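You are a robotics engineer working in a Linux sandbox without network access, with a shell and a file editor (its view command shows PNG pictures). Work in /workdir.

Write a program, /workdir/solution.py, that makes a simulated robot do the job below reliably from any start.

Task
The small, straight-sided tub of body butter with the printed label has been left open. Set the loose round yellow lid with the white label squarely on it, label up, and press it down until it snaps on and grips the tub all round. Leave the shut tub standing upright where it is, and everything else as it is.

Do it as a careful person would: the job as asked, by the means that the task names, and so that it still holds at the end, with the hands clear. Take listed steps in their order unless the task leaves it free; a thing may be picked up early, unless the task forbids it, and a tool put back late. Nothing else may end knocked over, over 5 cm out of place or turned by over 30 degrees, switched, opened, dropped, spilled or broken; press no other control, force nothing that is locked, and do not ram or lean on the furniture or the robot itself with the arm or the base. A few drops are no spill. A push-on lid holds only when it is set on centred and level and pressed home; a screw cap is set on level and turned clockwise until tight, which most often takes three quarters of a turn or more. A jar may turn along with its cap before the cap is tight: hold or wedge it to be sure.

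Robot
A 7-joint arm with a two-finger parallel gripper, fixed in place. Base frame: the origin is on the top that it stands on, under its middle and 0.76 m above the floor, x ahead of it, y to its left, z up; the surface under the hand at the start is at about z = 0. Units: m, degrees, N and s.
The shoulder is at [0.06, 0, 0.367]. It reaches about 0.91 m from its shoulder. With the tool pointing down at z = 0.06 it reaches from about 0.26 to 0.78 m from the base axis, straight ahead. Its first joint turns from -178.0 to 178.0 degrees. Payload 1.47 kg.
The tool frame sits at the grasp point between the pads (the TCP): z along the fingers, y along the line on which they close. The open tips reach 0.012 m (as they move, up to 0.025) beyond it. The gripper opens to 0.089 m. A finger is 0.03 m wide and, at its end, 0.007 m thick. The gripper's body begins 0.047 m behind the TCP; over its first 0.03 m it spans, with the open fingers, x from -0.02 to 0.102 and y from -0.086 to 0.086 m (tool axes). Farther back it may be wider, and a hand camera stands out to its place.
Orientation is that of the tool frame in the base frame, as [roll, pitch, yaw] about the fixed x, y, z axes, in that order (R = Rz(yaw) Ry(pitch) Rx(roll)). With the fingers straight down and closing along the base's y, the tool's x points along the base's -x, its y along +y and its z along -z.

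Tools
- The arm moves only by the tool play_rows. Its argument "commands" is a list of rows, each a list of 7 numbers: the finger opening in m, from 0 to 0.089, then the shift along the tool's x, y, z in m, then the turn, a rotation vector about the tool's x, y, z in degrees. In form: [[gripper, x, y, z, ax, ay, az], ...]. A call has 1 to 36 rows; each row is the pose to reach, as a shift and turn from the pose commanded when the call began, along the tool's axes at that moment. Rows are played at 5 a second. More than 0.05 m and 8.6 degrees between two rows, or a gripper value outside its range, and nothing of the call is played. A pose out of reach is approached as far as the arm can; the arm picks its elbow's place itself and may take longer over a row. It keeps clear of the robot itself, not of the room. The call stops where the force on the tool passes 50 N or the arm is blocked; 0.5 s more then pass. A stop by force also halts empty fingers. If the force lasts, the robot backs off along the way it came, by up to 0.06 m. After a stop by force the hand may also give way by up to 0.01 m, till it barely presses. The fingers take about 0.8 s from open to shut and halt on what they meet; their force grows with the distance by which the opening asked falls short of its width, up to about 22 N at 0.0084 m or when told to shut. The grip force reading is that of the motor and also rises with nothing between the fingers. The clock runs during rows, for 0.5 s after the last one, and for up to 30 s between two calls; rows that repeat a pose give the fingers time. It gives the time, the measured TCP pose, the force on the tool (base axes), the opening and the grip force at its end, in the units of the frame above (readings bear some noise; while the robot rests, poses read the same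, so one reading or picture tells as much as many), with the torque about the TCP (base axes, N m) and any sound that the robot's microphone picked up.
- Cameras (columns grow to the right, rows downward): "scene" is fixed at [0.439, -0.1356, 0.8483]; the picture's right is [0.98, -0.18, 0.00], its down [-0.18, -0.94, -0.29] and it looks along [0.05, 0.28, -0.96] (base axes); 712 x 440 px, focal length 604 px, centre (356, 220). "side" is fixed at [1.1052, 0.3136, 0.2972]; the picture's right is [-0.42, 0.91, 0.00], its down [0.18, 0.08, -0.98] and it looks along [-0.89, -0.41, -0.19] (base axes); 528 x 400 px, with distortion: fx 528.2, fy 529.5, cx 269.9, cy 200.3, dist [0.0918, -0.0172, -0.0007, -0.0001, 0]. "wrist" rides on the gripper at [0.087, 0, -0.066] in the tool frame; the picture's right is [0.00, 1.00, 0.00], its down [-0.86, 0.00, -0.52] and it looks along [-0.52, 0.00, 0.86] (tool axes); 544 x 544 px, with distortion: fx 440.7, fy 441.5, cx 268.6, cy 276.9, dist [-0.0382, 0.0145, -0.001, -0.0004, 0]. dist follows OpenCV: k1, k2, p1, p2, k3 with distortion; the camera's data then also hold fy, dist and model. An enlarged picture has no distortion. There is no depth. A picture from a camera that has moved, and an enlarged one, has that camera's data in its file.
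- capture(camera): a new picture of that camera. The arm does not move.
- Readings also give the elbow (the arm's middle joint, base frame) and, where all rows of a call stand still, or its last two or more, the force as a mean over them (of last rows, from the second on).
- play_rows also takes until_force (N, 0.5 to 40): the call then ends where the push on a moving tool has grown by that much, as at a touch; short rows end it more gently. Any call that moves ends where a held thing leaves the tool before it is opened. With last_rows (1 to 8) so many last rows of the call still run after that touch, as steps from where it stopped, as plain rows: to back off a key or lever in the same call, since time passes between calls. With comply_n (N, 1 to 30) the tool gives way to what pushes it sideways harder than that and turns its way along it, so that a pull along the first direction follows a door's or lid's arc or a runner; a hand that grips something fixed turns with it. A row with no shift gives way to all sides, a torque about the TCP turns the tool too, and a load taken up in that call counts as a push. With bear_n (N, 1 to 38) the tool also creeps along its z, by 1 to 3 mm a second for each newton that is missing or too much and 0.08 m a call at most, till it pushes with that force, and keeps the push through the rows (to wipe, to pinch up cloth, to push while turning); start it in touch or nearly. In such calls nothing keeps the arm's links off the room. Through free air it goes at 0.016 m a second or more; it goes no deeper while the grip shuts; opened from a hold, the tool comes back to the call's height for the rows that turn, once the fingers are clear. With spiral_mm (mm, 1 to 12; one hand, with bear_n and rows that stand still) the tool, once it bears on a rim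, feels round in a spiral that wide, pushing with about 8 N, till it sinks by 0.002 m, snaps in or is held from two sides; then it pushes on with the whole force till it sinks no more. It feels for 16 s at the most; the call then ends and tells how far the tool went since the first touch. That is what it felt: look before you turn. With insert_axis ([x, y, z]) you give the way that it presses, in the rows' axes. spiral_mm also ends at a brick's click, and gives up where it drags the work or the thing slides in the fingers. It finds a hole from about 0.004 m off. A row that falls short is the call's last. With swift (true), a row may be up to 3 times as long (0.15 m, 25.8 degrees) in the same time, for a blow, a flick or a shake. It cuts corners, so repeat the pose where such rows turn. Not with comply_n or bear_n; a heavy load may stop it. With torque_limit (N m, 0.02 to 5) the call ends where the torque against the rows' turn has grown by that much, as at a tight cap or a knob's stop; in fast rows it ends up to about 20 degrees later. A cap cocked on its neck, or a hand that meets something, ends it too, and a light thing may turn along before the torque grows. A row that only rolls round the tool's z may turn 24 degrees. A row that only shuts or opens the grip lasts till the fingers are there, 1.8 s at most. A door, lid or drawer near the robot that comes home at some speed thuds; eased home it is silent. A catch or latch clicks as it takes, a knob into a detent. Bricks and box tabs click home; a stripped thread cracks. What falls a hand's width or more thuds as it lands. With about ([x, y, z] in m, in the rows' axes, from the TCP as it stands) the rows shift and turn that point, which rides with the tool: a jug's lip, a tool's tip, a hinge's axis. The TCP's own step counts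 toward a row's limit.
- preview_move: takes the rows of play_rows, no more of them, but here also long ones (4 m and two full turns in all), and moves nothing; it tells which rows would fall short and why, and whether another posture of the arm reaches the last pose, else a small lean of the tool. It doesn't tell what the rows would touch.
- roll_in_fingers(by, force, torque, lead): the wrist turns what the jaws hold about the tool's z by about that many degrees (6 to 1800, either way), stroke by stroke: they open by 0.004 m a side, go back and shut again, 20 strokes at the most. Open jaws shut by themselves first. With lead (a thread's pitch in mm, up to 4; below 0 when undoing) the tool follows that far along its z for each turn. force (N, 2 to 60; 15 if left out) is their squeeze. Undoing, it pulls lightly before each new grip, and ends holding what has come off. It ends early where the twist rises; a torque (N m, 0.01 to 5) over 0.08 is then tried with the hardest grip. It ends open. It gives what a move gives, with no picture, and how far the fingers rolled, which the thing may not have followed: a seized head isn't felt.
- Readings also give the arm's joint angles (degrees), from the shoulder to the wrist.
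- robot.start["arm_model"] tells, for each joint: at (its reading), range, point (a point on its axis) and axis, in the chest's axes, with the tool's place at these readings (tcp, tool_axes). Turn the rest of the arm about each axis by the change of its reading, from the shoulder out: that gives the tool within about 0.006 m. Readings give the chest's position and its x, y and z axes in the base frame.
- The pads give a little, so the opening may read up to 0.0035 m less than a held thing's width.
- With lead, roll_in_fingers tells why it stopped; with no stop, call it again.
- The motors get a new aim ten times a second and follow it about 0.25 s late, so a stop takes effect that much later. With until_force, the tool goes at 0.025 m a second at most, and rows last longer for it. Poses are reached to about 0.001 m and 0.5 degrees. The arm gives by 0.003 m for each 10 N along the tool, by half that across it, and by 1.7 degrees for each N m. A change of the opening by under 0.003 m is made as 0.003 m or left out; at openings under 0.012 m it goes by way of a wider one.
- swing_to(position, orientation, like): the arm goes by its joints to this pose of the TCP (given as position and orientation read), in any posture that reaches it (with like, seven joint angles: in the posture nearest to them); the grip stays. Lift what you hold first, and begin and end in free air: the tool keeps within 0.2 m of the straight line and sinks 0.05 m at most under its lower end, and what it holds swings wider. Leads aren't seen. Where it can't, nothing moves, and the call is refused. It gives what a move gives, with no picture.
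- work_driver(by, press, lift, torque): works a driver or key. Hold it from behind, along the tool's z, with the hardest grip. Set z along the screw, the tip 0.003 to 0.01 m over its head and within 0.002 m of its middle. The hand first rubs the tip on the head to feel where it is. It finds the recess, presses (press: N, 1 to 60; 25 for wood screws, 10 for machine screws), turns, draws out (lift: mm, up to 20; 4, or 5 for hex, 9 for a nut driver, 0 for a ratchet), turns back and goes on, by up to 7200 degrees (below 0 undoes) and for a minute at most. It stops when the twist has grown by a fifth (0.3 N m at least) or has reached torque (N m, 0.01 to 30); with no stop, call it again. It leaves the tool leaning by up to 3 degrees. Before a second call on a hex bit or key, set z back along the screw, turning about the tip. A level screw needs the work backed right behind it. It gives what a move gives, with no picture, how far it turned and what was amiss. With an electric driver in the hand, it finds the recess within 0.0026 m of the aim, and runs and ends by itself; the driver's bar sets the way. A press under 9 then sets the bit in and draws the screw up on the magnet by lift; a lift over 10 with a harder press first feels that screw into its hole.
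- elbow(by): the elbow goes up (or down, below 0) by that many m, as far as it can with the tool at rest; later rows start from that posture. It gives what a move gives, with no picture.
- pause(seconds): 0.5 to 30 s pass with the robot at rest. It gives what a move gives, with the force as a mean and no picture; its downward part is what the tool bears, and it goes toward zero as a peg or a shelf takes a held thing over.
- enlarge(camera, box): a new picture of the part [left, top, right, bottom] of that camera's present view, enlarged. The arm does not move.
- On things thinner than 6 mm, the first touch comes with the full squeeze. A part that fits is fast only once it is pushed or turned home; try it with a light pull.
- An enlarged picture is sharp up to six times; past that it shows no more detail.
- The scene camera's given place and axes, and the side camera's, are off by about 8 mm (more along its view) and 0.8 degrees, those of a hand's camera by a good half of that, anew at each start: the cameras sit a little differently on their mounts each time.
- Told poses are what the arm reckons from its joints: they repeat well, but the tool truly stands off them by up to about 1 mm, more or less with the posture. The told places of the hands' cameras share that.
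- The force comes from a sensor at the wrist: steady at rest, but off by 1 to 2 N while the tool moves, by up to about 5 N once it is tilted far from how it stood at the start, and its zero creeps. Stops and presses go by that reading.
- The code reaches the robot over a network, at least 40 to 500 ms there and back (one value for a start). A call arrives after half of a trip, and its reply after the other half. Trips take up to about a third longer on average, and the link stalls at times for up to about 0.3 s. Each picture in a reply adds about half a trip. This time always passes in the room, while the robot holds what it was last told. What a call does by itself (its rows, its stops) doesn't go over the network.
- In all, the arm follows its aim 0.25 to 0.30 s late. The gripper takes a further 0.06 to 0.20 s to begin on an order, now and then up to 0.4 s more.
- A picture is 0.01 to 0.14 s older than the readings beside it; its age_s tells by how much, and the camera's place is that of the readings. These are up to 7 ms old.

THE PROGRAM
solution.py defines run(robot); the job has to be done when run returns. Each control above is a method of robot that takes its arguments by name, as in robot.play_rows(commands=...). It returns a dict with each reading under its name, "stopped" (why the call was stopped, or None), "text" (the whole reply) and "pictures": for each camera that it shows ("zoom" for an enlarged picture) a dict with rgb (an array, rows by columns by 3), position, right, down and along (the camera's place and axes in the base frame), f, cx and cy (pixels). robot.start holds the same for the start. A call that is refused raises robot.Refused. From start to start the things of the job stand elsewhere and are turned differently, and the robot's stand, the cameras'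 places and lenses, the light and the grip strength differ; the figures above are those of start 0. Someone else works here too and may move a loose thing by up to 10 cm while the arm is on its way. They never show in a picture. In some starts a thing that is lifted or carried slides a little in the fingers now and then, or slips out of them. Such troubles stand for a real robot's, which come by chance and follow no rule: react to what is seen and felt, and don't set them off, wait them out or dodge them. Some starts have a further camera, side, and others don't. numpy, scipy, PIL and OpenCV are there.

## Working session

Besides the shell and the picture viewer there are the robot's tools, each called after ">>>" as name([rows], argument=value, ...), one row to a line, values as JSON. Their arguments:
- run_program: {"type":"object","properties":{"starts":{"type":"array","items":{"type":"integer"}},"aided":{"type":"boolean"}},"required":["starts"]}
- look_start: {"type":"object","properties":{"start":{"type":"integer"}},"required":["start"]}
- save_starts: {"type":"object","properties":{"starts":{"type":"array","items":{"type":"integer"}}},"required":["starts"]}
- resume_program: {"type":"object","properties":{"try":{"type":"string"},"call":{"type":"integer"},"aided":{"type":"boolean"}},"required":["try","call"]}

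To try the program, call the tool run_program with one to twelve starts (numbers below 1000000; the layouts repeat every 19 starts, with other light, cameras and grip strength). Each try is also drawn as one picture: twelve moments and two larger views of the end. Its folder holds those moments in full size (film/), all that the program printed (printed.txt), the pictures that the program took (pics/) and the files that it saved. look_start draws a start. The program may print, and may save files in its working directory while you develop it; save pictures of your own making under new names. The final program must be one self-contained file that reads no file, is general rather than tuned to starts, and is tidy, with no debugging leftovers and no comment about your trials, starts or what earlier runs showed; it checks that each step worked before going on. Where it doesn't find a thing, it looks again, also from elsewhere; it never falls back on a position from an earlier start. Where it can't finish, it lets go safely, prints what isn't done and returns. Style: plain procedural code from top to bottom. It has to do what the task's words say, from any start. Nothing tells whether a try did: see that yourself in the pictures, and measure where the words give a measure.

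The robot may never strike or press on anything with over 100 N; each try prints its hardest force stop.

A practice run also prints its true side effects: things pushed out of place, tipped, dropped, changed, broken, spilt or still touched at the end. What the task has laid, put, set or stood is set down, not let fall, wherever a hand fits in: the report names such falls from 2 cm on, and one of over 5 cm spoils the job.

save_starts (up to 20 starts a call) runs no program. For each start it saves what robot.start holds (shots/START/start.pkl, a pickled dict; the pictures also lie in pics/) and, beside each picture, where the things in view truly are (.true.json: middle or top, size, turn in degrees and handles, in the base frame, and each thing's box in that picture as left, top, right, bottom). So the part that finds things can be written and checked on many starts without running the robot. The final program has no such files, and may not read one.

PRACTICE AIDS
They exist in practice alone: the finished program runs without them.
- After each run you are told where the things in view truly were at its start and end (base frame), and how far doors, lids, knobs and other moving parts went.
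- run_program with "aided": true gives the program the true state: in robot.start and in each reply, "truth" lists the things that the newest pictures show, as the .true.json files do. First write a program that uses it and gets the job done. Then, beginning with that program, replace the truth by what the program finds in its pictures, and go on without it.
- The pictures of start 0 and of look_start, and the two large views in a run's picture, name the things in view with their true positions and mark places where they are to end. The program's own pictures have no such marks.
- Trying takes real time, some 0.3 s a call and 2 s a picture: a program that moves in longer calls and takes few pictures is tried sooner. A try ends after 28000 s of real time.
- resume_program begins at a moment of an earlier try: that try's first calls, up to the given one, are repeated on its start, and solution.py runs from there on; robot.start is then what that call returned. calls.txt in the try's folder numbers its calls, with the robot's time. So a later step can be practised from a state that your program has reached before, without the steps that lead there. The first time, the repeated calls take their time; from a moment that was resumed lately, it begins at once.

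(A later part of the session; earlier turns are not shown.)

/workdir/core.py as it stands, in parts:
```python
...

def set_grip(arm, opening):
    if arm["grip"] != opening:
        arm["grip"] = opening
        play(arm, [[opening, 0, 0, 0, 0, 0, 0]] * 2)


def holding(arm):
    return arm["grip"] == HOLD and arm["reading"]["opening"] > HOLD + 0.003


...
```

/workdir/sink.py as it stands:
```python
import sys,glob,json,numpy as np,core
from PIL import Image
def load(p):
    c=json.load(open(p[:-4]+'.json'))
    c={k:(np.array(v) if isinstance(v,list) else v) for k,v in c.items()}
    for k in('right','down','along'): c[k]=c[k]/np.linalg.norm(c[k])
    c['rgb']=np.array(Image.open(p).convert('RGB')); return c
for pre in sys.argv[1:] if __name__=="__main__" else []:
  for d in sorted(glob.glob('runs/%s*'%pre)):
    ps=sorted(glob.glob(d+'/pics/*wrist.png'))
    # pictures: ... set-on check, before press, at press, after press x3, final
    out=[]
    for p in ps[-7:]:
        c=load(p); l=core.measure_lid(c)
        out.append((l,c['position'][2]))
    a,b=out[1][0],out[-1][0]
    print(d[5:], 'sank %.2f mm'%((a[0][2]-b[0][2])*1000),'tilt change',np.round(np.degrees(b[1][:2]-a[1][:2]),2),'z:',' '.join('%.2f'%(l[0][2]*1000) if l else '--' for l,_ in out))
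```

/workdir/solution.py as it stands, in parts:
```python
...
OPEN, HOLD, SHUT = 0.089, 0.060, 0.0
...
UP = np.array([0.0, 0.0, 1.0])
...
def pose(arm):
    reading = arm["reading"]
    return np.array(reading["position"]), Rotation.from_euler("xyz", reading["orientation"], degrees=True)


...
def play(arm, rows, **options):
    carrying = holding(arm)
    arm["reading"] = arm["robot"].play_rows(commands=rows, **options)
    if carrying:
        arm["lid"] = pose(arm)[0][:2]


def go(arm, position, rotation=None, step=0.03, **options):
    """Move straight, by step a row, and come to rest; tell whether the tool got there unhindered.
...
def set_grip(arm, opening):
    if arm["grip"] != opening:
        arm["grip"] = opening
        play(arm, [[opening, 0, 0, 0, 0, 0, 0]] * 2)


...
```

>>> run_program(starts=[7005,7001,7009,7003,7004,7007])

```text
start 7005: the program ran to its end; ended at 139 s after 63 calls; force stops 0; side effects: none; picture: runs/062_start7005/film.png
truly, at the start (base frame, m): body butter middle [0.496, 0.262, 0.025], turned -177.0 degrees; yellow highlighter cap middle [0.357, 0.301, 0.007], turned 172.0 degrees; white earphone case lid middle [0.375, 0.4, 0.021], turned to -0.0 degrees (shut 0.0, open 115.0); highlighter middle [0.35, 0.256, 0.008], turned 172.0 degrees; pink highlighter cap middle [0.327, 0.296, 0.007], turned 177.0 degrees; highlighter middle [0.324, 0.25, 0.008], turned 177.0 degrees; white earphone case middle [0.375, 0.4, 0.007], turned 25.0 degrees; glue bottle cap middle [0.293, 0.538, 0.164], turned 20.0 degrees; green highlighter cap middle [0.297, 0.29, 0.007], turned -178.0 degrees; highlighter middle [0.298, 0.244, 0.008], turned -178.0 degrees; glue bottle middle [0.293, 0.538, 0.125], turned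 20.0 degrees; yellow duck figure middle [0.367, 0.488, 0.028], turned 30.0 degrees; lilac pill case lid middle [0.372, 0.548, 0.062], turned to -0.0 degrees (shut 0.0, open 115.0); cream pot lid middle [0.293, 0.538, 0.075], turned 0.0 degrees; lilac pill case middle [0.372, 0.548, 0.049], turned 6.0 degrees; pink keepsake box lid middle [0.377, 0.548, 0.038], turned to -0.0 degrees (shut 0.0, open 115.0)
truly, at the end (base frame, m): body butter middle [0.497, 0.262, 0.025], turned -177.0 degrees; lid middle [0.497, 0.262, 0.049], turned 29.0 degrees; yellow highlighter cap middle [0.357, 0.301, 0.007], turned 172.0 degrees; highlighter middle [0.35, 0.256, 0.008], turned 172.0 degrees; white earphone case lid middle [0.375, 0.4, 0.021], turned to -0.0 degrees (shut 0.0, open 115.0); pink highlighter cap middle [0.327, 0.296, 0.007], turned 177.0 degrees; highlighter middle [0.324, 0.25, 0.008], turned 177.0 degrees; white earphone case middle [0.375, 0.4, 0.007], turned 25.0 degrees; highlighter middle [0.298, 0.244, 0.008], turned -178.0 degrees; green highlighter cap middle [0.297, 0.29, 0.007], turned -178.0 degrees; yellow duck figure middle [0.367, 0.488, 0.028], turned 30.0 degrees; panda figure middle [0.463, 0.539, 0.039], turned 0.0 degrees; lilac pill case lid middle [0.372, 0.548, 0.062], turned to -0.0 degrees (shut 0.0, open 115.0); lilac pill case middle [0.372, 0.548, 0.049], turned 6.0 degrees; pink keepsake box lid middle [0.377, 0.548, 0.038], turned to -0.0 degrees (shut 0.0, open 115.0); glue bottle cap middle [0.293, 0.538, 0.164], turned 20.0 degrees
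truly, parts that move: white earphone case lid turns from 0 (shut) to 115 (open) degrees: -0 at the start, -0 to -0 on the way, -0 at the end; lilac pill case lid turns from 0 (shut) to 115 (open) degrees: -0 at the start, -0 to -0 on the way, -0 at the end; pink keepsake box lid turns from 0 (shut) to 115 (open) degrees: -0 at the start, -0 to -0 on the way, -0 at the end
At a light pull the lid bears 1.6 N.
Done: the lid is snapped onto the tub.

start 7001: the program ran to its end; ended at 145 s after 86 calls; force stops 0; side effects: none; picture: runs/062_start7001/film.png
truly, at the start (base frame, m): body butter middle [0.31, 0.071, 0.025], turned 98.0 degrees; lid middle [0.233, 0.233, 0.005], turned 135.0 degrees
truly, at the end (base frame, m): body butter middle [0.305, 0.07, 0.025], turned 98.0 degrees; lid middle [0.305, 0.07, 0.048], turned 46.0 degrees; highlighter middle [0.243, -0.11, 0.008], turned -53.0 degrees; highlighter middle [0.266, -0.125, 0.008], turned -48.0 degrees; highlighter middle [0.288, -0.139, 0.008], turned -43.0 degrees; sponge middle [0.424, -0.17, 0.013]; yellow highlighter cap middle [0.207, -0.137, 0.007], turned -53.0 degrees; pink highlighter cap middle [0.231, -0.155, 0.007], turned -48.0 degrees; green highlighter cap middle [0.257, -0.172, 0.007], turned -43.0 degrees; white earphone case lid middle [0.124, -0.194, 0.021], turned to -0.0 degrees (shut 0.0, open 115.0); white earphone case middle [0.124, -0.194, 0.007], turned 160.0 degrees; small white dish middle [0.271, -0.323, 0.015], turned 135.0 degrees
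truly, parts that move: white earphone case lid turns from 0 (shut) to 115 (open) degrees: -0 at the start, -0 to -0 on the way, -0 at the end
At a light pull the lid bears 1.7 N.
Done: the lid is snapped onto the tub.

start 7009: the program ran to its end; ended at 147 s after 75 calls; force stops 0; side effects: none; picture: runs/062_start7009/film.png
truly, at the start (base frame, m): body butter middle [0.309, 0.096, 0.025], turned -98.0 degrees; highlighter middle [0.3, 0.256, 0.008], turned 172.0 degrees; yellow highlighter cap middle [0.307, 0.301, 0.007], turned 172.0 degrees; white earphone case lid middle [0.325, 0.4, 0.021], turned to -0.0 degrees (shut 0.0, open 115.0); highlighter middle [0.274, 0.25, 0.008], turned 177.0 degrees; pink highlighter cap middle [0.277, 0.296, 0.007], turned 177.0 degrees; white earphone case middle [0.325, 0.4, 0.007], turned 25.0 degrees; highlighter middle [0.248, 0.244, 0.008], turned -178.0 degrees; green highlighter cap middle [0.247, 0.29, 0.007], turned -178.0 degrees; lid middle [0.55, 0.02, 0.005], turned 0.0 degrees; crusted cream lip oil cap middle [0.765, 0.309, 0.008], turned 171.0 degrees; crusted cream lip oil middle [0.769, 0.333, 0.008], turned 171.0 degrees; crusted white lip tint cap middle [0.784, 0.311, 0.006], turned 172.0 degrees; crusted white lip tint middle [0.788, 0.337, 0.006], turned 172.0 degrees; long red black-cap lip gloss cap middle [0.808, 0.315, 0.008], turned 173.0 degrees
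truly, at the end (base frame, m): body butter middle [0.307, 0.096, 0.025], turned -99.0 degrees; lid middle [0.307, 0.096, 0.048], turned -17.0 degrees; highlighter middle [0.3, 0.256, 0.008], turned 172.0 degrees; highlighter middle [0.274, 0.25, 0.008], turned 177.0 degrees; highlighter middle [0.248, 0.244, 0.008], turned -178.0 degrees; yellow highlighter cap middle [0.307, 0.301, 0.007], turned 172.0 degrees; pink highlighter cap middle [0.277, 0.296, 0.007], turned 177.0 degrees; green highlighter cap middle [0.247, 0.29, 0.007], turned -178.0 degrees; sponge middle [0.13, 0.17, 0.013]; white earphone case lid middle [0.325, 0.4, 0.021], turned to -0.0 degrees (shut 0.0, open 115.0); white earphone case middle [0.325, 0.4, 0.007], turned 25.0 degrees; small white dish middle [0.13, 0.297, 0.015], turned 0.0 degrees; yellow duck figure middle [0.317, 0.488, 0.028], turned 30.0 degrees; lilac pill case lid middle [0.322, 0.548, 0.062], turned to -0.0 degrees (shut 0.0, open 115.0)
truly, parts that move: white earphone case lid turns from 0 (shut) to 115 (open) degrees: -0 at the start, -0 to -0 on the way, -0 at the end; lilac pill case lid turns from 0 (shut) to 115 (open) degrees: -0 at the start, -0 to -0 on the way, -0 at the end
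At a light pull the lid bears 1.7 N.
Done: the lid is snapped onto the tub.

start 7003: the program ran to its end; ended at 118 s after 74 calls; force stops 0; side effects: none; picture: runs/062_start7003/film.png
truly, at the start (base frame, m): body butter middle [0.384, 0.111, 0.025], turned -38.0 degrees; lid middle [0.5, 0.02, 0.005], turned 0.0 degrees
truly, at the end (base frame, m): body butter middle [0.382, 0.109, 0.025], turned -37.0 degrees; lid middle [0.382, 0.109, 0.048], turned -11.0 degrees; highlighter middle [0.25, 0.256, 0.008], turned 172.0 degrees; highlighter middle [0.224, 0.25, 0.008], turned 177.0 degrees; highlighter middle [0.198, 0.244, 0.008], turned -178.0 degrees; yellow highlighter cap middle [0.257, 0.301, 0.007], turned 172.0 degrees; pink highlighter cap middle [0.227, 0.296, 0.007], turned 177.0 degrees; green highlighter cap middle [0.197, 0.29, 0.007], turned -178.0 degrees; white earphone case lid middle [0.275, 0.4, 0.021], turned to -0.0 degrees (shut 0.0, open 115.0); sponge middle [0.08, 0.17, 0.013]; white earphone case middle [0.275, 0.4, 0.007], turned 25.0 degrees; crusted cream lip oil cap middle [0.715, 0.309, 0.008], turned 171.0 degrees; yellow duck figure middle [0.267, 0.488, 0.028], turned 30.0 degrees; crusted white lip tint cap middle [0.734, 0.311, 0.006], turned 172.0 degrees; crusted cream lip oil middle [0.719, 0.333, 0.008], turned 171.0 degrees; long red black-cap lip gloss cap middle [0.758, 0.315, 0.008], turned 173.0 degrees
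truly, parts that move: white earphone case lid turns from 0 (shut) to 115 (open) degrees: -0 at the start, -0 to -0 on the way, -0 at the end
At a light pull the lid bears 1.8 N.
Done: the lid is snapped onto the tub.

start 7004: the program ran to its end; ended at 116 s after 63 calls; force stops 0; side effects: none; picture: runs/062_start7004/film.png
truly, at the start (base frame, m): body butter middle [0.638, 0.329, 0.025], turned 150.0 degrees; lid middle [0.6, 0.02, 0.005], turned 0.0 degrees; highlighter middle [0.35, 0.256, 0.008], turned 172.0 degrees; highlighter middle [0.324, 0.25, 0.008], turned 177.0 degrees; highlighter middle [0.298, 0.244, 0.008], turned -178.0 degrees; yellow highlighter cap middle [0.357, 0.301, 0.007], turned 172.0 degrees; pink highlighter cap middle [0.327, 0.296, 0.007], turned 177.0 degrees; green highlighter cap middle [0.297, 0.29, 0.007], turned -178.0 degrees; white earphone case lid middle [0.375, 0.4, 0.021], turned to -0.0 degrees (shut 0.0, open 115.0); sponge middle [0.18, 0.17, 0.013]; white earphone case middle [0.375, 0.4, 0.007], turned 25.0 degrees; crusted cream lip oil cap middle [0.815, 0.309, 0.008], turned 171.0 degrees; crusted white lip tint cap middle [0.834, 0.311, 0.006], turned 172.0 degrees; crusted cream lip oil middle [0.819, 0.333, 0.008], turned 171.0 degrees; long red black-cap lip gloss cap middle [0.858, 0.315, 0.008], turned 173.0 degrees
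truly, at the end (base frame, m): body butter middle [0.64, 0.33, 0.025], turned 149.0 degrees; lid middle [0.64, 0.33, 0.048], turned 28.0 degrees; crusted cream lip oil middle [0.819, 0.333, 0.008], turned 171.0 degrees; crusted white lip tint middle [0.838, 0.337, 0.006], turned 172.0 degrees; long red black-cap lip gloss middle [0.861, 0.34, 0.008], turned 173.0 degrees; short pink black-cap lip gloss middle [0.875, 0.322, 0.008], turned 173.0 degrees; pink-cap lip gloss middle [0.892, 0.312, 0.007], turned 176.0 degrees; white earphone case lid middle [0.375, 0.4, 0.021], turned to -0.0 degrees (shut 0.0, open 115.0); panda figure middle [0.463, 0.539, 0.039], turned 0.0 degrees; frosted-cap lip tint middle [0.91, 0.327, 0.009], turned 176.0 degrees; frosted-cap lip tint cap middle [0.908, 0.303, 0.009], turned 176.0 degrees; white earphone case middle [0.375, 0.4, 0.007], turned 25.0 degrees; yellow highlighter cap middle [0.357, 0.301, 0.007], turned 172.0 degrees; highlighter middle [0.35, 0.256, 0.008], turned 172.0 degrees; yellow duck figure middle [0.367, 0.488, 0.028], turned 30.0 degrees; pink highlighter cap middle [0.327, 0.296, 0.007], turned 177.0 degrees
truly, parts that move: white earphone case lid turns from 0 (shut) to 115 (open) degrees: -0 at the start, -0 to -0 on the way, -0 at the end
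At a light pull the lid bears 1.8 N.
Done: the lid is snapped onto the tub.

start 7007: the program ran to its end; ended at 124 s after 66 calls; force stops 0; side effects: none; picture: runs/062_start7007/film.png
truly, at the start (base frame, m): body butter middle [0.396, 0.042, 0.025], turned -122.0 degrees; sponge middle [0.424, -0.24, 0.013]; highlighter middle [0.288, -0.21, 0.008], turned -43.0 degrees; small white dish middle [0.343, -0.385, 0.015], turned 135.0 degrees; highlighter middle [0.266, -0.195, 0.008], turned -48.0 degrees; green highlighter cap middle [0.257, -0.243, 0.007], turned -43.0 degrees; highlighter middle [0.243, -0.181, 0.008], turned -53.0 degrees; pink highlighter cap middle [0.231, -0.226, 0.007], turned -48.0 degrees; face cloth middle [0.603, -0.396, 0.003], its own corners [[0.777, -0.391, 0.007], [0.613, -0.23, 0.003], [0.445, -0.396, 0.004], [0.61, -0.558, 0.003]], 100% lying open; yellow highlighter cap middle [0.207, -0.208, 0.007], turned -53.0 degrees; cotton bud box lid middle [0.41, -0.523, 0.018], turned 143.0 degrees; cotton bud box middle [0.41, -0.523, 0.009], turned 143.0 degrees; lid middle [0.262, -0.573, 0.128], turned 150.0 degrees; black felt pen cap middle [0.162, -0.502, 0.114], turned 135.0 degrees; glue bottle cap middle [0.084, -0.421, 0.164], turned 155.0 degrees; white earphone case lid middle [0.124, -0.265, 0.021], turned to -0.0 degrees (shut 0.0, open 115.0)
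truly, at the end (base frame, m): body butter middle [0.394, 0.042, 0.025], turned -123.0 degrees; lid middle [0.394, 0.042, 0.048], turned 99.0 degrees; highlighter middle [0.243, -0.181, 0.008], turned -53.0 degrees; highlighter middle [0.266, -0.195, 0.008], turned -48.0 degrees; highlighter middle [0.288, -0.21, 0.008], turned -43.0 degrees; sponge middle [0.424, -0.24, 0.013]; yellow highlighter cap middle [0.207, -0.208, 0.007], turned -53.0 degrees; pink highlighter cap middle [0.231, -0.226, 0.007], turned -48.0 degrees; green highlighter cap middle [0.257, -0.243, 0.007], turned -43.0 degrees; white earphone case lid middle [0.124, -0.265, 0.021], turned to -0.0 degrees (shut 0.0, open 115.0); white earphone case middle [0.124, -0.265, 0.007], turned 160.0 degrees
truly, parts that move: white earphone case lid turns from 0 (shut) to 115 (open) degrees: -0 at the start, -0 to -0 on the way, -0 at the end
At a light pull the lid bears 1.7 N.
Done: the lid is snapped onto the tub.
```

```bash
cd /workdir && for d in runs/062*; do echo == $d; grep -A1 -E "set_lid_on>(guide|set_grip|look)|press_lid>sink_to|snap" $d/trace.txt | grep -vE "^--|>look |spot_tub|measure_tub" | sed -e "s/{'until_force': \([0-9]*\)}/uf\1/" -e 's/stopped in row \([0-9]*\): the force on the tool changed by as much as was ask/STOP\1/' -e 's/, /,/g' | tail -9 | grep -vE "rise_to|press_lid>go" | cut -c1-150; done; python sink.py 062
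```

```text
== runs/062_start7001
 56 set_lid_on>guide_lid>go uf3 97.1 [0.3108,0.0717,0.0693] [179.9,4.4,15.3] [-0.2,-0.2,0.2] 0.0711    
 57 set_lid_on>guide_lid>go uf3 99.8 [0.3066,0.071,0.0682] [179.9,4.4,15.3] [0.2,0.1,-0.1] 0.0711    
 58 set_lid_on>guide_lid>go uf3 103.6 [0.3032,0.069,0.0647] [-180.0,-2.2,15.3] [-0.1,0.0,0.1] 0.0711    
 59 set_lid_on>guide_lid>go uf3 104.7 [0.303,0.069,0.064] [-180.0,-2.2,15.4] [0.3,-0.4,1.7] 0.0711  STOP2e  
       = measure_lid [304.14  69.35  44.92] tilt [-0.07 -0.1 ]
 61 set_lid_on>set_grip  106.5 [0.3029,0.069,0.064] [-180.0,-2.2,15.4] [0.0,-0.3,-0.1] 0.0886    
 69 press_lid>sink_to>go uf20 120.4 [0.3053,0.0697,0.0771] [179.9,0.1,15.8] [-1.5,-0.5,6.2] 0.0 snap STOP11  
== runs/062_start7003
 44 set_lid_on>guide_lid>go uf3 71.4 [0.3894,0.1122,0.069] [179.8,6.2,18.8] [0.1,0.0,0.1] 0.0712    
 45 set_lid_on>guide_lid>go uf3 74.1 [0.3849,0.1114,0.069] [-179.9,6.6,18.8] [0.6,0.3,0.1] 0.0712    
 46 set_lid_on>guide_lid>go uf3 78.1 [0.3822,0.1097,0.0644] [179.8,0.0,18.8] [0.0,-0.1,0.0] 0.0712    
 47 set_lid_on>guide_lid>go uf3 79.5 [0.3824,0.1096,0.0642] [179.8,0.0,18.8] [0.3,0.1,1.0] 0.0712  STOP4e  
       = measure_lid [383.   109.49  44.48] tilt [-0.04  0.03]
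 49 set_lid_on>set_grip  81.1 [0.3823,0.1096,0.0642] [179.8,0.0,18.8] [0.2,0.1,-0.1] 0.0883    
 57 press_lid>sink_to>go uf20 94.7 [0.3824,0.1097,0.0773] [-179.9,-0.1,18.8] [-0.3,-0.2,3.1] 0.0 snap STOP15  
== runs/062_start7004
 33 set_lid_on>guide_lid>go uf3 63.3 [0.6426,0.3315,0.0686] [-179.9,5.9,29.6] [0.0,0.3,-0.1] 0.0719    
 34 set_lid_on>guide_lid>go uf3 66.0 [0.6391,0.3282,0.0679] [179.8,6.6,29.6] [0.1,0.2,0.0] 0.0719    
 35 set_lid_on>guide_lid>go uf3 69.7 [0.6371,0.3279,0.0643] [179.8,-0.1,29.6] [0.1,0.3,-0.1] 0.0719    
 36 set_lid_on>guide_lid>go uf3 71.0 [0.6373,0.328,0.0639] [179.8,-0.1,29.6] [0.0,0.3,0.5] 0.0719  STOP3e  
       = measure_lid [636.8  327.69  44.85] tilt [-0.1  0.1]
 38 set_lid_on>set_grip  72.9 [0.6373,0.3281,0.0639] [179.8,-0.1,29.6] [0.1,0.4,0.0] 0.0889    
 46 press_lid>sink_to>go uf20 89.4 [0.6393,0.3302,0.0769] [180.0,-0.2,29.5] [-1.1,-0.2,3.2] 0.0 snap STOP26  
== runs/062_start7005
 33 set_lid_on>guide_lid>go uf3 74.8 [0.5007,0.2642,0.0679] [179.8,6.0,31.2] [0.1,0.0,0.0] 0.0719    
 34 set_lid_on>guide_lid>go uf3 77.6 [0.4973,0.2629,0.0689] [179.8,6.0,31.2] [0.6,-0.1,0.0] 0.0719    
 35 set_lid_on>guide_lid>go uf3 82.3 [0.4953,0.2606,0.064] [179.8,-0.2,30.8] [0.5,0.5,2.1] 0.0719    
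 36 set_lid_on>guide_lid>go uf3 84.4 [0.495,0.2602,0.064] [179.8,-0.1,30.8] [-0.1,0.3,1.3] 0.0719  STOP5e  
       = measure_lid [494.53 260.31  44.88] tilt [0.06 0.11]
 38 set_lid_on>set_grip  87.0 [0.4952,0.2604,0.064] [179.8,-0.2,30.8] [0.1,0.1,0.0] 0.0888 snap   
 46 press_lid>sink_to>go uf20 105.6 [0.4956,0.2612,0.0786] [179.8,-0.2,30.9] [0.9,-0.1,2.0] 0.0  STOP20  
== runs/062_start7007
 36 set_lid_on>guide_lid>go uf3 69.4 [0.4001,0.0434,0.0689] [179.8,6.7,7.2] [0.0,-0.1,-0.2] 0.0721    
 37 set_lid_on>guide_lid>go uf3 72.1 [0.3967,0.0426,0.0687] [179.8,6.2,7.2] [0.0,-0.3,-0.1] 0.0721    
 38 set_lid_on>guide_lid>go uf3 76.4 [0.3924,0.0424,0.0637] [-179.9,0.4,6.9] [-0.1,0.3,1.2] 0.0721    
 39 set_lid_on>guide_lid>go uf3 77.9 [0.3925,0.0424,0.0637] [180.0,0.4,6.9] [-0.2,0.0,0.5] 0.0721  STOP4e  
       = measure_lid [392.88  42.44  44.9 ] tilt [ 0.16 -0.18]
 41 set_lid_on>set_grip  80.0 [0.3925,0.0423,0.0636] [180.0,0.4,6.9] [-0.3,-0.1,0.1] 0.0888    
 49 press_lid>sink_to>go uf20 95.7 [0.3947,0.042,0.0773] [-179.8,-0.1,7.4] [-1.2,-0.3,2.4] 0.0 snap STOP16  
== runs/062_start7009
 45 set_lid_on>guide_lid>go uf3 88.8 [0.314,0.0978,0.069] [180.0,6.8,20.9] [-0.3,0.1,-0.7] 0.0716    
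 46 set_lid_on>guide_lid>go uf3 92.2 [0.3096,0.0964,0.0684] [179.9,6.1,20.4] [0.0,0.0,-0.5] 0.0716    
 47 set_lid_on>guide_lid>go uf3 96.3 [0.3065,0.0944,0.0636] [179.9,0.4,20.8] [0.3,0.1,-0.6] 0.0716    
 48 set_lid_on>guide_lid>go uf3 98.1 [0.3061,0.0954,0.0633] [179.9,0.4,20.8] [-0.1,0.0,0.6] 0.0716  STOP5e  
       = measure_lid [305.92  96.04  44.43] tilt [0.15 0.09]
 50 set_lid_on>set_grip  100.4 [0.3061,0.0954,0.0633] [179.9,0.4,20.8] [-0.1,0.3,-0.2] 0.0888    
 58 press_lid>sink_to>go uf20 117.3 [0.3075,0.0961,0.0774] [-179.8,0.0,21.3] [-0.2,-0.2,2.0] 0.0 snap STOP17  
062_start7001 sank 1.10 mm tilt change [-0.11 -0.07] z: 46.30 45.73 -- 44.66 44.76 44.69 44.63
062_start7003 sank 1.61 mm tilt change [0.01 0.03] z: 41.96 42.23 -- 40.51 40.60 40.90 40.62
062_start7004 sank 1.02 mm tilt change [-0.04 -0.02] z: 41.36 41.17 -- 40.15 39.96 40.16 40.15
062_start7005 sank -0.10 mm tilt change [-0.    0.12] z: 42.87 42.73 -- 42.94 42.91 43.15 42.83
062_start7007 sank 1.27 mm tilt change [-0.   -0.03] z: 35.82 35.55 -- 37.39 37.92 38.63 34.28
062_start7009 sank 1.44 mm tilt change [-0.12  0.03] z: 46.64 47.25 -- 45.56 45.55 45.61 45.81
```

```bash
cd /workdir && python - <<'E'
import pickle
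for d in ('062_start7005','059_start7005','062_start7004','062_start7003'):
    L=pickle.load(open('runs/%s/log.pkl'%d,'rb'))
    print(d)
    for i,(n,w,o,r) in enumerate(L):
        if 'set_lid_on' in w and n!='capture' or 'pick_lid>set_grip' in w:
            print(' ',i+1,w[-22:],r['time'],r['position'],r['force'],r['ft_torque'],r['opening'],r['grasp_force'],r.get('heard'))
E
cat core_v8.py > exp18.py && cat >> exp18.py <<'E'


# ---- experiment: open in stages
def run(robot):
    arm={"robot":robot,"reading":robot.start,"grip":HOLD,"camera error":np.zeros(6),"lid":None,"tub":None,"bad yaws":[]}
    def st(t):
        r=arm['reading']; print(t,r['time'],r['position'],r['force'],r['opening'],r['grasp_force'],r.get('heard'))
    arm['reading']=robot.pause(seconds=5); st('pause')
    for o in (0.064,0.068,0.072,0.076,0.089):
        set_grip(arm,o); st(o)
E
cp exp18.py solution.py
```

```text
062_start7005
  24 pick_lid>set_grip 50.3 [0.6006, 0.0202, 0.0194] [0.1, -0.2, 0.3] [0.03, 0.01, 0.0] 0.0719 27.4 None
  32 et_lid_on>guide_lid>go 70.7 [0.5012, 0.2644, 0.076] [0.1, -0.2, 0.1] [0.02, 0.01, -0.01] 0.0719 28.3 None
  33 et_lid_on>guide_lid>go 74.8 [0.5007, 0.2642, 0.0679] [0.1, 0.0, 0.0] [0.01, 0.01, 0.0] 0.0719 27.9 None
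  34 et_lid_on>guide_lid>go 77.6 [0.4973, 0.2629, 0.0689] [0.6, -0.1, 0.0] [0.03, 0.02, -0.01] 0.0719 28.3 None
  35 et_lid_on>guide_lid>go 82.3 [0.4953, 0.2606, 0.064] [0.5, 0.5, 2.1] [-0.02, 0.05, 0.0] 0.0719 27.9 None
  36 et_lid_on>guide_lid>go 84.4 [0.495, 0.2602, 0.064] [-0.1, 0.3, 1.3] [-0.04, -0.01, 0.0] 0.0719 28.2 None
  38 set_lid_on>set_grip 87.0 [0.4952, 0.2604, 0.064] [0.1, 0.1, 0.0] [-0.02, 0.02, 0.0] 0.0888 0.1 snap
059_start7005
  24 pick_lid>set_grip 50.3 [0.6004, 0.0201, 0.0194] [0.1, 0.1, 0.7] [0.02, -0.02, 0.0] 0.0719 28.1 None
  32 et_lid_on>guide_lid>go 70.5 [0.5012, 0.2648, 0.0753] [0.0, 0.2, 0.1] [-0.03, 0.0, 0.0] 0.0719 28.3 None
  33 et_lid_on>guide_lid>go 74.4 [0.501, 0.2642, 0.0695] [0.2, 0.0, 0.1] [-0.01, 0.02, 0.0] 0.0719 27.9 None
  34 et_lid_on>guide_lid>go 77.5 [0.4975, 0.262, 0.0682] [0.5, 0.6, 0.1] [-0.02, 0.03, 0.01] 0.0719 28.3 None
  35 et_lid_on>guide_lid>go 81.4 [0.4951, 0.2608, 0.0642] [-0.2, 0.0, 1.1] [-0.02, -0.02, -0.01] 0.0719 27.8 None
  37 set_lid_on>set_grip 84.1 [0.4954, 0.2608, 0.0641] [0.1, 0.0, 0.4] [-0.01, 0.01, 0.01] 0.0888 0.0 None
062_start7004
  24 pick_lid>set_grip 41.9 [0.6001, 0.02, 0.0192] [-0.1, 0.1, 0.5] [0.0, -0.03, -0.01] 0.0719 28.0 None
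  32 et_lid_on>guide_lid>go 59.5 [0.6429, 0.3313, 0.0757] [0.1, 0.2, 0.0] [-0.02, -0.01, 0.01] 0.0719 28.1 None
  33 et_lid_on>guide_lid>go 63.3 [0.6426, 0.3315, 0.0686] [0.0, 0.3, -0.1] [-0.04, -0.01, 0.0] 0.0719 27.6 None
  34 et_lid_on>guide_lid>go 66.0 [0.6391, 0.3282, 0.0679] [0.1, 0.2, 0.0] [-0.02, 0.01, 0.01] 0.0719 28.3 None
  35 et_lid_on>guide_lid>go 69.7 [0.6371, 0.3279, 0.0643] [0.1, 0.3, -0.1] [-0.05, 0.0, 0.0] 0.0719 28.0 None
  36 et_lid_on>guide_lid>go 71.0 [0.6373, 0.328, 0.0639] [0.0, 0.3, 0.5] [-0.05, 0.0, 0.01] 0.0719 27.7 None
  38 set_lid_on>set_grip 72.9 [0.6373, 0.3281, 0.0639] [0.1, 0.4, 0.0] [-0.06, -0.01, 0.0] 0.0889 0.0 None
062_start7003
  24 pick_lid>set_grip 36.2 [0.4999, 0.0196, 0.019] [0.2, 0.2, 0.4] [-0.04, 0.05, 0.0] 0.072 28.0 None
  35 pick_lid>set_grip 52.2 [0.4909, -0.0143, 0.0194] [0.2, 0.1, 0.7] [-0.03, 0.0, -0.01] 0.0712 27.8 None
  43 et_lid_on>guide_lid>go 67.8 [0.3887, 0.1131, 0.0764] [0.1, 0.2, 0.0] [-0.03, 0.02, 0.01] 0.0712 28.1 None
  44 et_lid_on>guide_lid>go 71.4 [0.3894, 0.1122, 0.069] [0.1, 0.0, 0.1] [0.0, 0.02, 0.0] 0.0712 27.2 None
  45 et_lid_on>guide_lid>go 74.1 [0.3849, 0.1114, 0.069] [0.6, 0.3, 0.1] [-0.02, 0.03, 0.01] 0.0712 27.8 None
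  46 et_lid_on>guide_lid>go 78.1 [0.3822, 0.1097, 0.0644] [0.0, -0.1, 0.0] [0.0, 0.0, 0.0] 0.0712 27.8 None
  47 et_lid_on>guide_lid>go 79.5 [0.3824, 0.1096, 0.0642] [0.3, 0.1, 1.0] [-0.01, 0.04, 0.01] 0.0712 27.6 None
  49 set_lid_on>set_grip 81.1 [0.3823, 0.1096, 0.0642] [0.2, 0.1, -0.1] [-0.01, 0.02, 0.01] 0.0883 0.1 None
```

>>> resume_program(try="062_start7005", call=37)

```text
start 7005: the program ran to its end; ended at 100 s after 6 calls; force stops 0; side effects: none; picture: runs/063_start7005/film.png
truly, at the start (base frame, m): body butter middle [0.496, 0.262, 0.025], turned -177.0 degrees; yellow highlighter cap middle [0.357, 0.301, 0.007], turned 172.0 degrees; white earphone case lid middle [0.375, 0.4, 0.021], turned to -0.0 degrees (shut 0.0, open 115.0); highlighter middle [0.35, 0.256, 0.008], turned 172.0 degrees; pink highlighter cap middle [0.327, 0.296, 0.007], turned 177.0 degrees; highlighter middle [0.324, 0.25, 0.008], turned 177.0 degrees; white earphone case middle [0.375, 0.4, 0.007], turned 25.0 degrees; glue bottle cap middle [0.293, 0.538, 0.164], turned 20.0 degrees; green highlighter cap middle [0.297, 0.29, 0.007], turned -178.0 degrees; highlighter middle [0.298, 0.244, 0.008], turned -178.0 degrees; glue bottle middle [0.293, 0.538, 0.125], turned 20.0 degrees; yellow duck figure middle [0.367, 0.488, 0.028], turned 30.0 degrees; lilac pill case lid middle [0.372, 0.548, 0.062], turned to -0.0 degrees (shut 0.0, open 115.0); cream pot lid middle [0.293, 0.538, 0.075], turned 0.0 degrees; lilac pill case middle [0.372, 0.548, 0.049], turned 6.0 degrees; pink keepsake box lid middle [0.377, 0.548, 0.038], turned to -0.0 degrees (shut 0.0, open 115.0)
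truly, at the end (base frame, m): body butter middle [0.494, 0.26, 0.025], turned -177.0 degrees; lid middle [0.494, 0.26, 0.049], turned 29.0 degrees; yellow highlighter cap middle [0.357, 0.301, 0.007], turned 172.0 degrees; highlighter middle [0.35, 0.256, 0.008], turned 172.0 degrees; pink highlighter cap middle [0.327, 0.296, 0.007], turned 177.0 degrees; highlighter middle [0.324, 0.25, 0.008], turned 177.0 degrees; white earphone case lid middle [0.375, 0.4, 0.021], turned to -0.0 degrees (shut 0.0, open 115.0); white earphone case middle [0.375, 0.4, 0.007], turned 25.0 degrees; highlighter middle [0.298, 0.244, 0.008], turned -178.0 degrees; green highlighter cap middle [0.297, 0.29, 0.007], turned -178.0 degrees; yellow duck figure middle [0.367, 0.488, 0.028], turned 30.0 degrees; panda figure middle [0.463, 0.539, 0.039], turned 0.0 degrees; pink keepsake box lid middle [0.377, 0.548, 0.038], turned to -0.0 degrees (shut 0.0, open 115.0); lilac pill case lid middle [0.372, 0.548, 0.062], turned to -0.0 degrees (shut 0.0, open 115.0); lilac pill case middle [0.372, 0.548, 0.049], turned 6.0 degrees; pink keepsake box middle [0.377, 0.548, 0.014], turned 0.0 degrees
truly, parts that move: white earphone case lid turns from 0 (shut) to 115 (open) degrees: -0 at the start, -0 to -0 on the way, -0 at the end; lilac pill case lid turns from 0 (shut) to 115 (open) degrees: -0 at the start, -0 to -0 on the way, -0 at the end; pink keepsake box lid turns from 0 (shut) to 115 (open) degrees: -0 at the start, -0 to -0 on the way, -0 at the end
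pause 91.1 [0.4948, 0.2605, 0.0642] [0.0, 0.1, 0.6] 0.0719 27.4 None
0.064 92.6 [0.4948, 0.2605, 0.0642] [-0.1, 0.0, 0.8] 0.0719 28.0 None
0.068 94.0 [0.4948, 0.2605, 0.0641] [0.0, 0.0, 0.1] 0.0719 9.8 None
0.072 96.2 [0.4948, 0.2606, 0.0641] [0.0, 0.2, 0.2] 0.0723 0.1 None
0.076 97.7 [0.4948, 0.2606, 0.064] [0.1, 0.0, 0.0] 0.0766 0.1 None
0.089 99.9 [0.4948, 0.2606, 0.064] [0.0, 0.2, 0.4] 0.0888 0.0 None
```

```bash
cd /workdir && cat core_v8.py > exp19.py && cat >> exp19.py <<'E'


# ---- experiment: open, regrip, open ... count the snaps
def run(robot):
    arm={"robot":robot,"reading":robot.start,"grip":HOLD,"camera error":np.zeros(6),"lid":None,"tub":None,"bad yaws":[]}
    def st(t):
        r=arm['reading']; print(t,r['time'],r['position'][2],r['force'][2],r['opening'],r.get('heard'),end=' | ')
        return r.get('heard')
    z=pose(arm)[0]
    for mode in ['staged']*12+['abrupt']*12:
        arm['grip']=OPEN
        if mode=='staged': play(arm,[[o,0,0,0,0,0,0] for o in (0.064,0.068,0.072,0.076,OPEN,OPEN)])
        else: play(arm,[[OPEN,0,0,0,0,0,0]]*2)
        if st(mode): break
        set_grip(arm,HOLD)
        if arm['reading'].get('heard'): st('grip'); break
        go(arm,z+0.002*UP,step=0.001); go(arm,z-0.003*UP,step=0.0004,until_force=3)
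        if arm['reading'].get('heard'): st('rest'); break
    set_grip(arm,OPEN)
E
cp exp19.py solution.py
```

```text
(no output)
```

>>> resume_program(try="062_start7005", call=37)

```text
start 7005: the program ran to its end; ended at 305 s after 97 calls; force stops 0; side effects: none; picture: runs/064_start7005/film.png
truly, at the start (base frame, m): body butter middle [0.496, 0.262, 0.025], turned -177.0 degrees; yellow highlighter cap middle [0.357, 0.301, 0.007], turned 172.0 degrees; white earphone case lid middle [0.375, 0.4, 0.021], turned to -0.0 degrees (shut 0.0, open 115.0); highlighter middle [0.35, 0.256, 0.008], turned 172.0 degrees; pink highlighter cap middle [0.327, 0.296, 0.007], turned 177.0 degrees; highlighter middle [0.324, 0.25, 0.008], turned 177.0 degrees; white earphone case middle [0.375, 0.4, 0.007], turned 25.0 degrees; glue bottle cap middle [0.293, 0.538, 0.164], turned 20.0 degrees; green highlighter cap middle [0.297, 0.29, 0.007], turned -178.0 degrees; highlighter middle [0.298, 0.244, 0.008], turned -178.0 degrees; glue bottle middle [0.293, 0.538, 0.125], turned 20.0 degrees; yellow duck figure middle [0.367, 0.488, 0.028], turned 30.0 degrees; lilac pill case lid middle [0.372, 0.548, 0.062], turned to -0.0 degrees (shut 0.0, open 115.0); cream pot lid middle [0.293, 0.538, 0.075], turned 0.0 degrees; lilac pill case middle [0.372, 0.548, 0.049], turned 6.0 degrees; pink keepsake box lid middle [0.377, 0.548, 0.038], turned to -0.0 degrees (shut 0.0, open 115.0)
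truly, at the end (base frame, m): body butter middle [0.494, 0.26, 0.025], turned -177.0 degrees; lid middle [0.494, 0.26, 0.049], turned 28.0 degrees; yellow highlighter cap middle [0.357, 0.301, 0.007], turned 172.0 degrees; highlighter middle [0.35, 0.256, 0.008], turned 172.0 degrees; pink highlighter cap middle [0.327, 0.296, 0.007], turned 177.0 degrees; highlighter middle [0.324, 0.25, 0.008], turned 177.0 degrees; white earphone case lid middle [0.375, 0.4, 0.021], turned to -0.0 degrees (shut 0.0, open 115.0); white earphone case middle [0.375, 0.4, 0.007], turned 25.0 degrees; highlighter middle [0.298, 0.244, 0.008], turned -178.0 degrees; green highlighter cap middle [0.297, 0.29, 0.007], turned -178.0 degrees; yellow duck figure middle [0.367, 0.488, 0.028], turned 30.0 degrees; panda figure middle [0.463, 0.539, 0.039], turned 0.0 degrees; pink keepsake box lid middle [0.377, 0.548, 0.038], turned to -0.0 degrees (shut 0.0, open 115.0); lilac pill case lid middle [0.372, 0.548, 0.062], turned to -0.0 degrees (shut 0.0, open 115.0); lilac pill case middle [0.372, 0.548, 0.049], turned 6.0 degrees; pink keepsake box middle [0.377, 0.548, 0.014], turned 0.0 degrees
truly, parts that move: white earphone case lid turns from 0 (shut) to 115 (open) degrees: -0 at the start, -0 to -0 on the way, -0 at the end; lilac pill case lid turns from 0 (shut) to 115 (open) degrees: -0 at the start, -0 to -0 on the way, -0 at the end; pink keepsake box lid turns from 0 (shut) to 115 (open) degrees: -0 at the start, -0 to -0 on the way, -0 at the end
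staged 88.4 0.0639 0.1 0.0888 None | staged 98.7 0.0639 0.2 0.0888 None | staged 108.6 0.0641 0.5 0.0888 None | staged 118.3 0.0634 0.4 0.0888 None | staged 128.9 0.0637 0.4 0.0888 None | staged 138.4 0.0637 0.7 0.0888 None | staged 148.3 0.0638 0.5 0.0888 None | staged 158.2 0.0636 0.3 0.0888 None | staged 168.0 0.0639 0.2 0.0888 None | staged 177.4 0.0639 0.3 0.0888 None | staged 186.9 0.0635 0.3 0.0888 None | staged 197.5 0.0633 0.4 0.0888 None | abrupt 206.6 0.0633 0.4 0.0888 None | abrupt 215.6 0.0635 0.4 0.0888 None | abrupt 223.9 0.0637 0.5 0.0888 None | abrupt 232.5 0.0637 0.5 0.0888 None | abrupt 240.8 0.064 0.4 0.0888 None | abrupt 248.9 0.0641 0.6 0.0888 None | abrupt 257.1 0.0644 0.5 0.0888 None | abrupt 265.7 0.0644 0.3 0.0888 None | abrupt 273.6 0.0645 0.5 0.0888 None | abrupt 281.5 0.0649 0.5 0.0888 None | abrupt 288.9 0.0648 0.6 0.0888 None | abrupt 296.8 0.0647 0.5 0.0888 None |
```

```bash
cd /workdir && cat core_v8.py > exp20.py && cat >> exp20.py <<'E'


# ---- experiment: abrupt opening from the original grip
def run(robot):
    arm={"robot":robot,"reading":robot.start,"grip":HOLD,"camera error":np.zeros(6),"lid":None,"tub":None,"bad yaws":[]}
    def st(t):
        r=arm['reading']; print(t,r['time'],r['position'],r['force'],r['opening'],r['grasp_force'],r.get('heard'))
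    arm['reading']=robot.pause(seconds=5); st('pause')
    set_grip(arm,OPEN); st('open')
E
cp exp20.py solution.py
```

```text
(no output)
```

>>> resume_program(try="062_start7005", call=37)

```text
start 7005: the program ran to its end; ended at 93 s after 2 calls; force stops 0; side effects: none; picture: runs/065_start7005/film.png
truly, at the start (base frame, m): body butter middle [0.496, 0.262, 0.025], turned -177.0 degrees; yellow highlighter cap middle [0.357, 0.301, 0.007], turned 172.0 degrees; white earphone case lid middle [0.375, 0.4, 0.021], turned to -0.0 degrees (shut 0.0, open 115.0); highlighter middle [0.35, 0.256, 0.008], turned 172.0 degrees; pink highlighter cap middle [0.327, 0.296, 0.007], turned 177.0 degrees; highlighter middle [0.324, 0.25, 0.008], turned 177.0 degrees; white earphone case middle [0.375, 0.4, 0.007], turned 25.0 degrees; glue bottle cap middle [0.293, 0.538, 0.164], turned 20.0 degrees; green highlighter cap middle [0.297, 0.29, 0.007], turned -178.0 degrees; highlighter middle [0.298, 0.244, 0.008], turned -178.0 degrees; glue bottle middle [0.293, 0.538, 0.125], turned 20.0 degrees; yellow duck figure middle [0.367, 0.488, 0.028], turned 30.0 degrees; lilac pill case lid middle [0.372, 0.548, 0.062], turned to -0.0 degrees (shut 0.0, open 115.0); cream pot lid middle [0.293, 0.538, 0.075], turned 0.0 degrees; lilac pill case middle [0.372, 0.548, 0.049], turned 6.0 degrees; pink keepsake box lid middle [0.377, 0.548, 0.038], turned to -0.0 degrees (shut 0.0, open 115.0)
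truly, at the end (base frame, m): body butter middle [0.494, 0.26, 0.025], turned -177.0 degrees; lid middle [0.494, 0.26, 0.049], turned 29.0 degrees; yellow highlighter cap middle [0.357, 0.301, 0.007], turned 172.0 degrees; highlighter middle [0.35, 0.256, 0.008], turned 172.0 degrees; pink highlighter cap middle [0.327, 0.296, 0.007], turned 177.0 degrees; highlighter middle [0.324, 0.25, 0.008], turned 177.0 degrees; white earphone case lid middle [0.375, 0.4, 0.021], turned to -0.0 degrees (shut 0.0, open 115.0); white earphone case middle [0.375, 0.4, 0.007], turned 25.0 degrees; highlighter middle [0.298, 0.244, 0.008], turned -178.0 degrees; green highlighter cap middle [0.297, 0.29, 0.007], turned -178.0 degrees; yellow duck figure middle [0.367, 0.488, 0.028], turned 30.0 degrees; panda figure middle [0.463, 0.539, 0.039], turned 0.0 degrees; pink keepsake box lid middle [0.377, 0.548, 0.038], turned to -0.0 degrees (shut 0.0, open 115.0); lilac pill case lid middle [0.372, 0.548, 0.062], turned to -0.0 degrees (shut 0.0, open 115.0); lilac pill case middle [0.372, 0.548, 0.049], turned 6.0 degrees; pink keepsake box middle [0.377, 0.548, 0.014], turned 0.0 degrees
truly, parts that move: white earphone case lid turns from 0 (shut) to 115 (open) degrees: -0 at the start, -0 to -0 on the way, -0 at the end; lilac pill case lid turns from 0 (shut) to 115 (open) degrees: -0 at the start, -0 to -0 on the way, -0 at the end; pink keepsake box lid turns from 0 (shut) to 115 (open) degrees: -0 at the start, -0 to -0 on the way, -0 at the end
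pause 91.1 [0.495, 0.2604, 0.0641] [0.0, 0.1, 0.6] 0.0719 28.2 None
open 93.0 [0.495, 0.2604, 0.0641] [0.1, 0.2, 0.1] 0.0888 0.0 snap
```

```bash
cd /workdir && python - <<'E'
s=open('core_v8.py').read()
old='''def set_grip(arm, opening):
    if arm["grip"] != opening:
        arm["grip"] = opening
        play(arm, [[opening, 0, 0, 0, 0, 0, 0]] * 2)
'''
new='''def set_grip(arm, opening):
    """Move the fingers. A hold is eased in stages, so as not to jolt the lid."""
    if arm["grip"] != opening:
        stages = [HOLD + 0.004 * k for k in range(1, 5)] if holding(arm) else []
        arm["grip"] = opening
        play(arm, [[width, 0, 0, 0, 0, 0, 0] for width in stages + [opening] * 2])
'''
assert old in s
s=s.replace(old,new)
open('core.py','w').write(s)
E
cp core.py core_v9.py; cp core.py solution.py; diff core_v7.py solution.py
```

```text
382a383
>     """Move the fingers. A hold is eased in stages, so as not to jolt the lid."""
383a385
>         stages = [HOLD + 0.004 * k for k in range(1, 5)] if holding(arm) else []
385c387
<         play(arm, [[opening, 0, 0, 0, 0, 0, 0]] * 2)
---
>         play(arm, [[width, 0, 0, 0, 0, 0, 0] for width in stages + [opening] * 2])
584c586,587
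<     drawn back against the tub, which centres the two, and only then is it lowered level.
---
>     drawn back against the tub, which centres the two, and only then is it levelled and lowered
>     till it is felt to rest.
595a599
>     seat = np.r_[tub[:2], SEAT_HEIGHT] - 0.003 * ahead
599c603,604
<             (tub - 0.003 * ahead + (SEAT_HEIGHT - TUB_HEIGHT) * UP, UP, 0.0004)]
---
>             (seat, UP, 0.0004),
>             (seat - 0.003 * UP, UP, 0.0004)]
```

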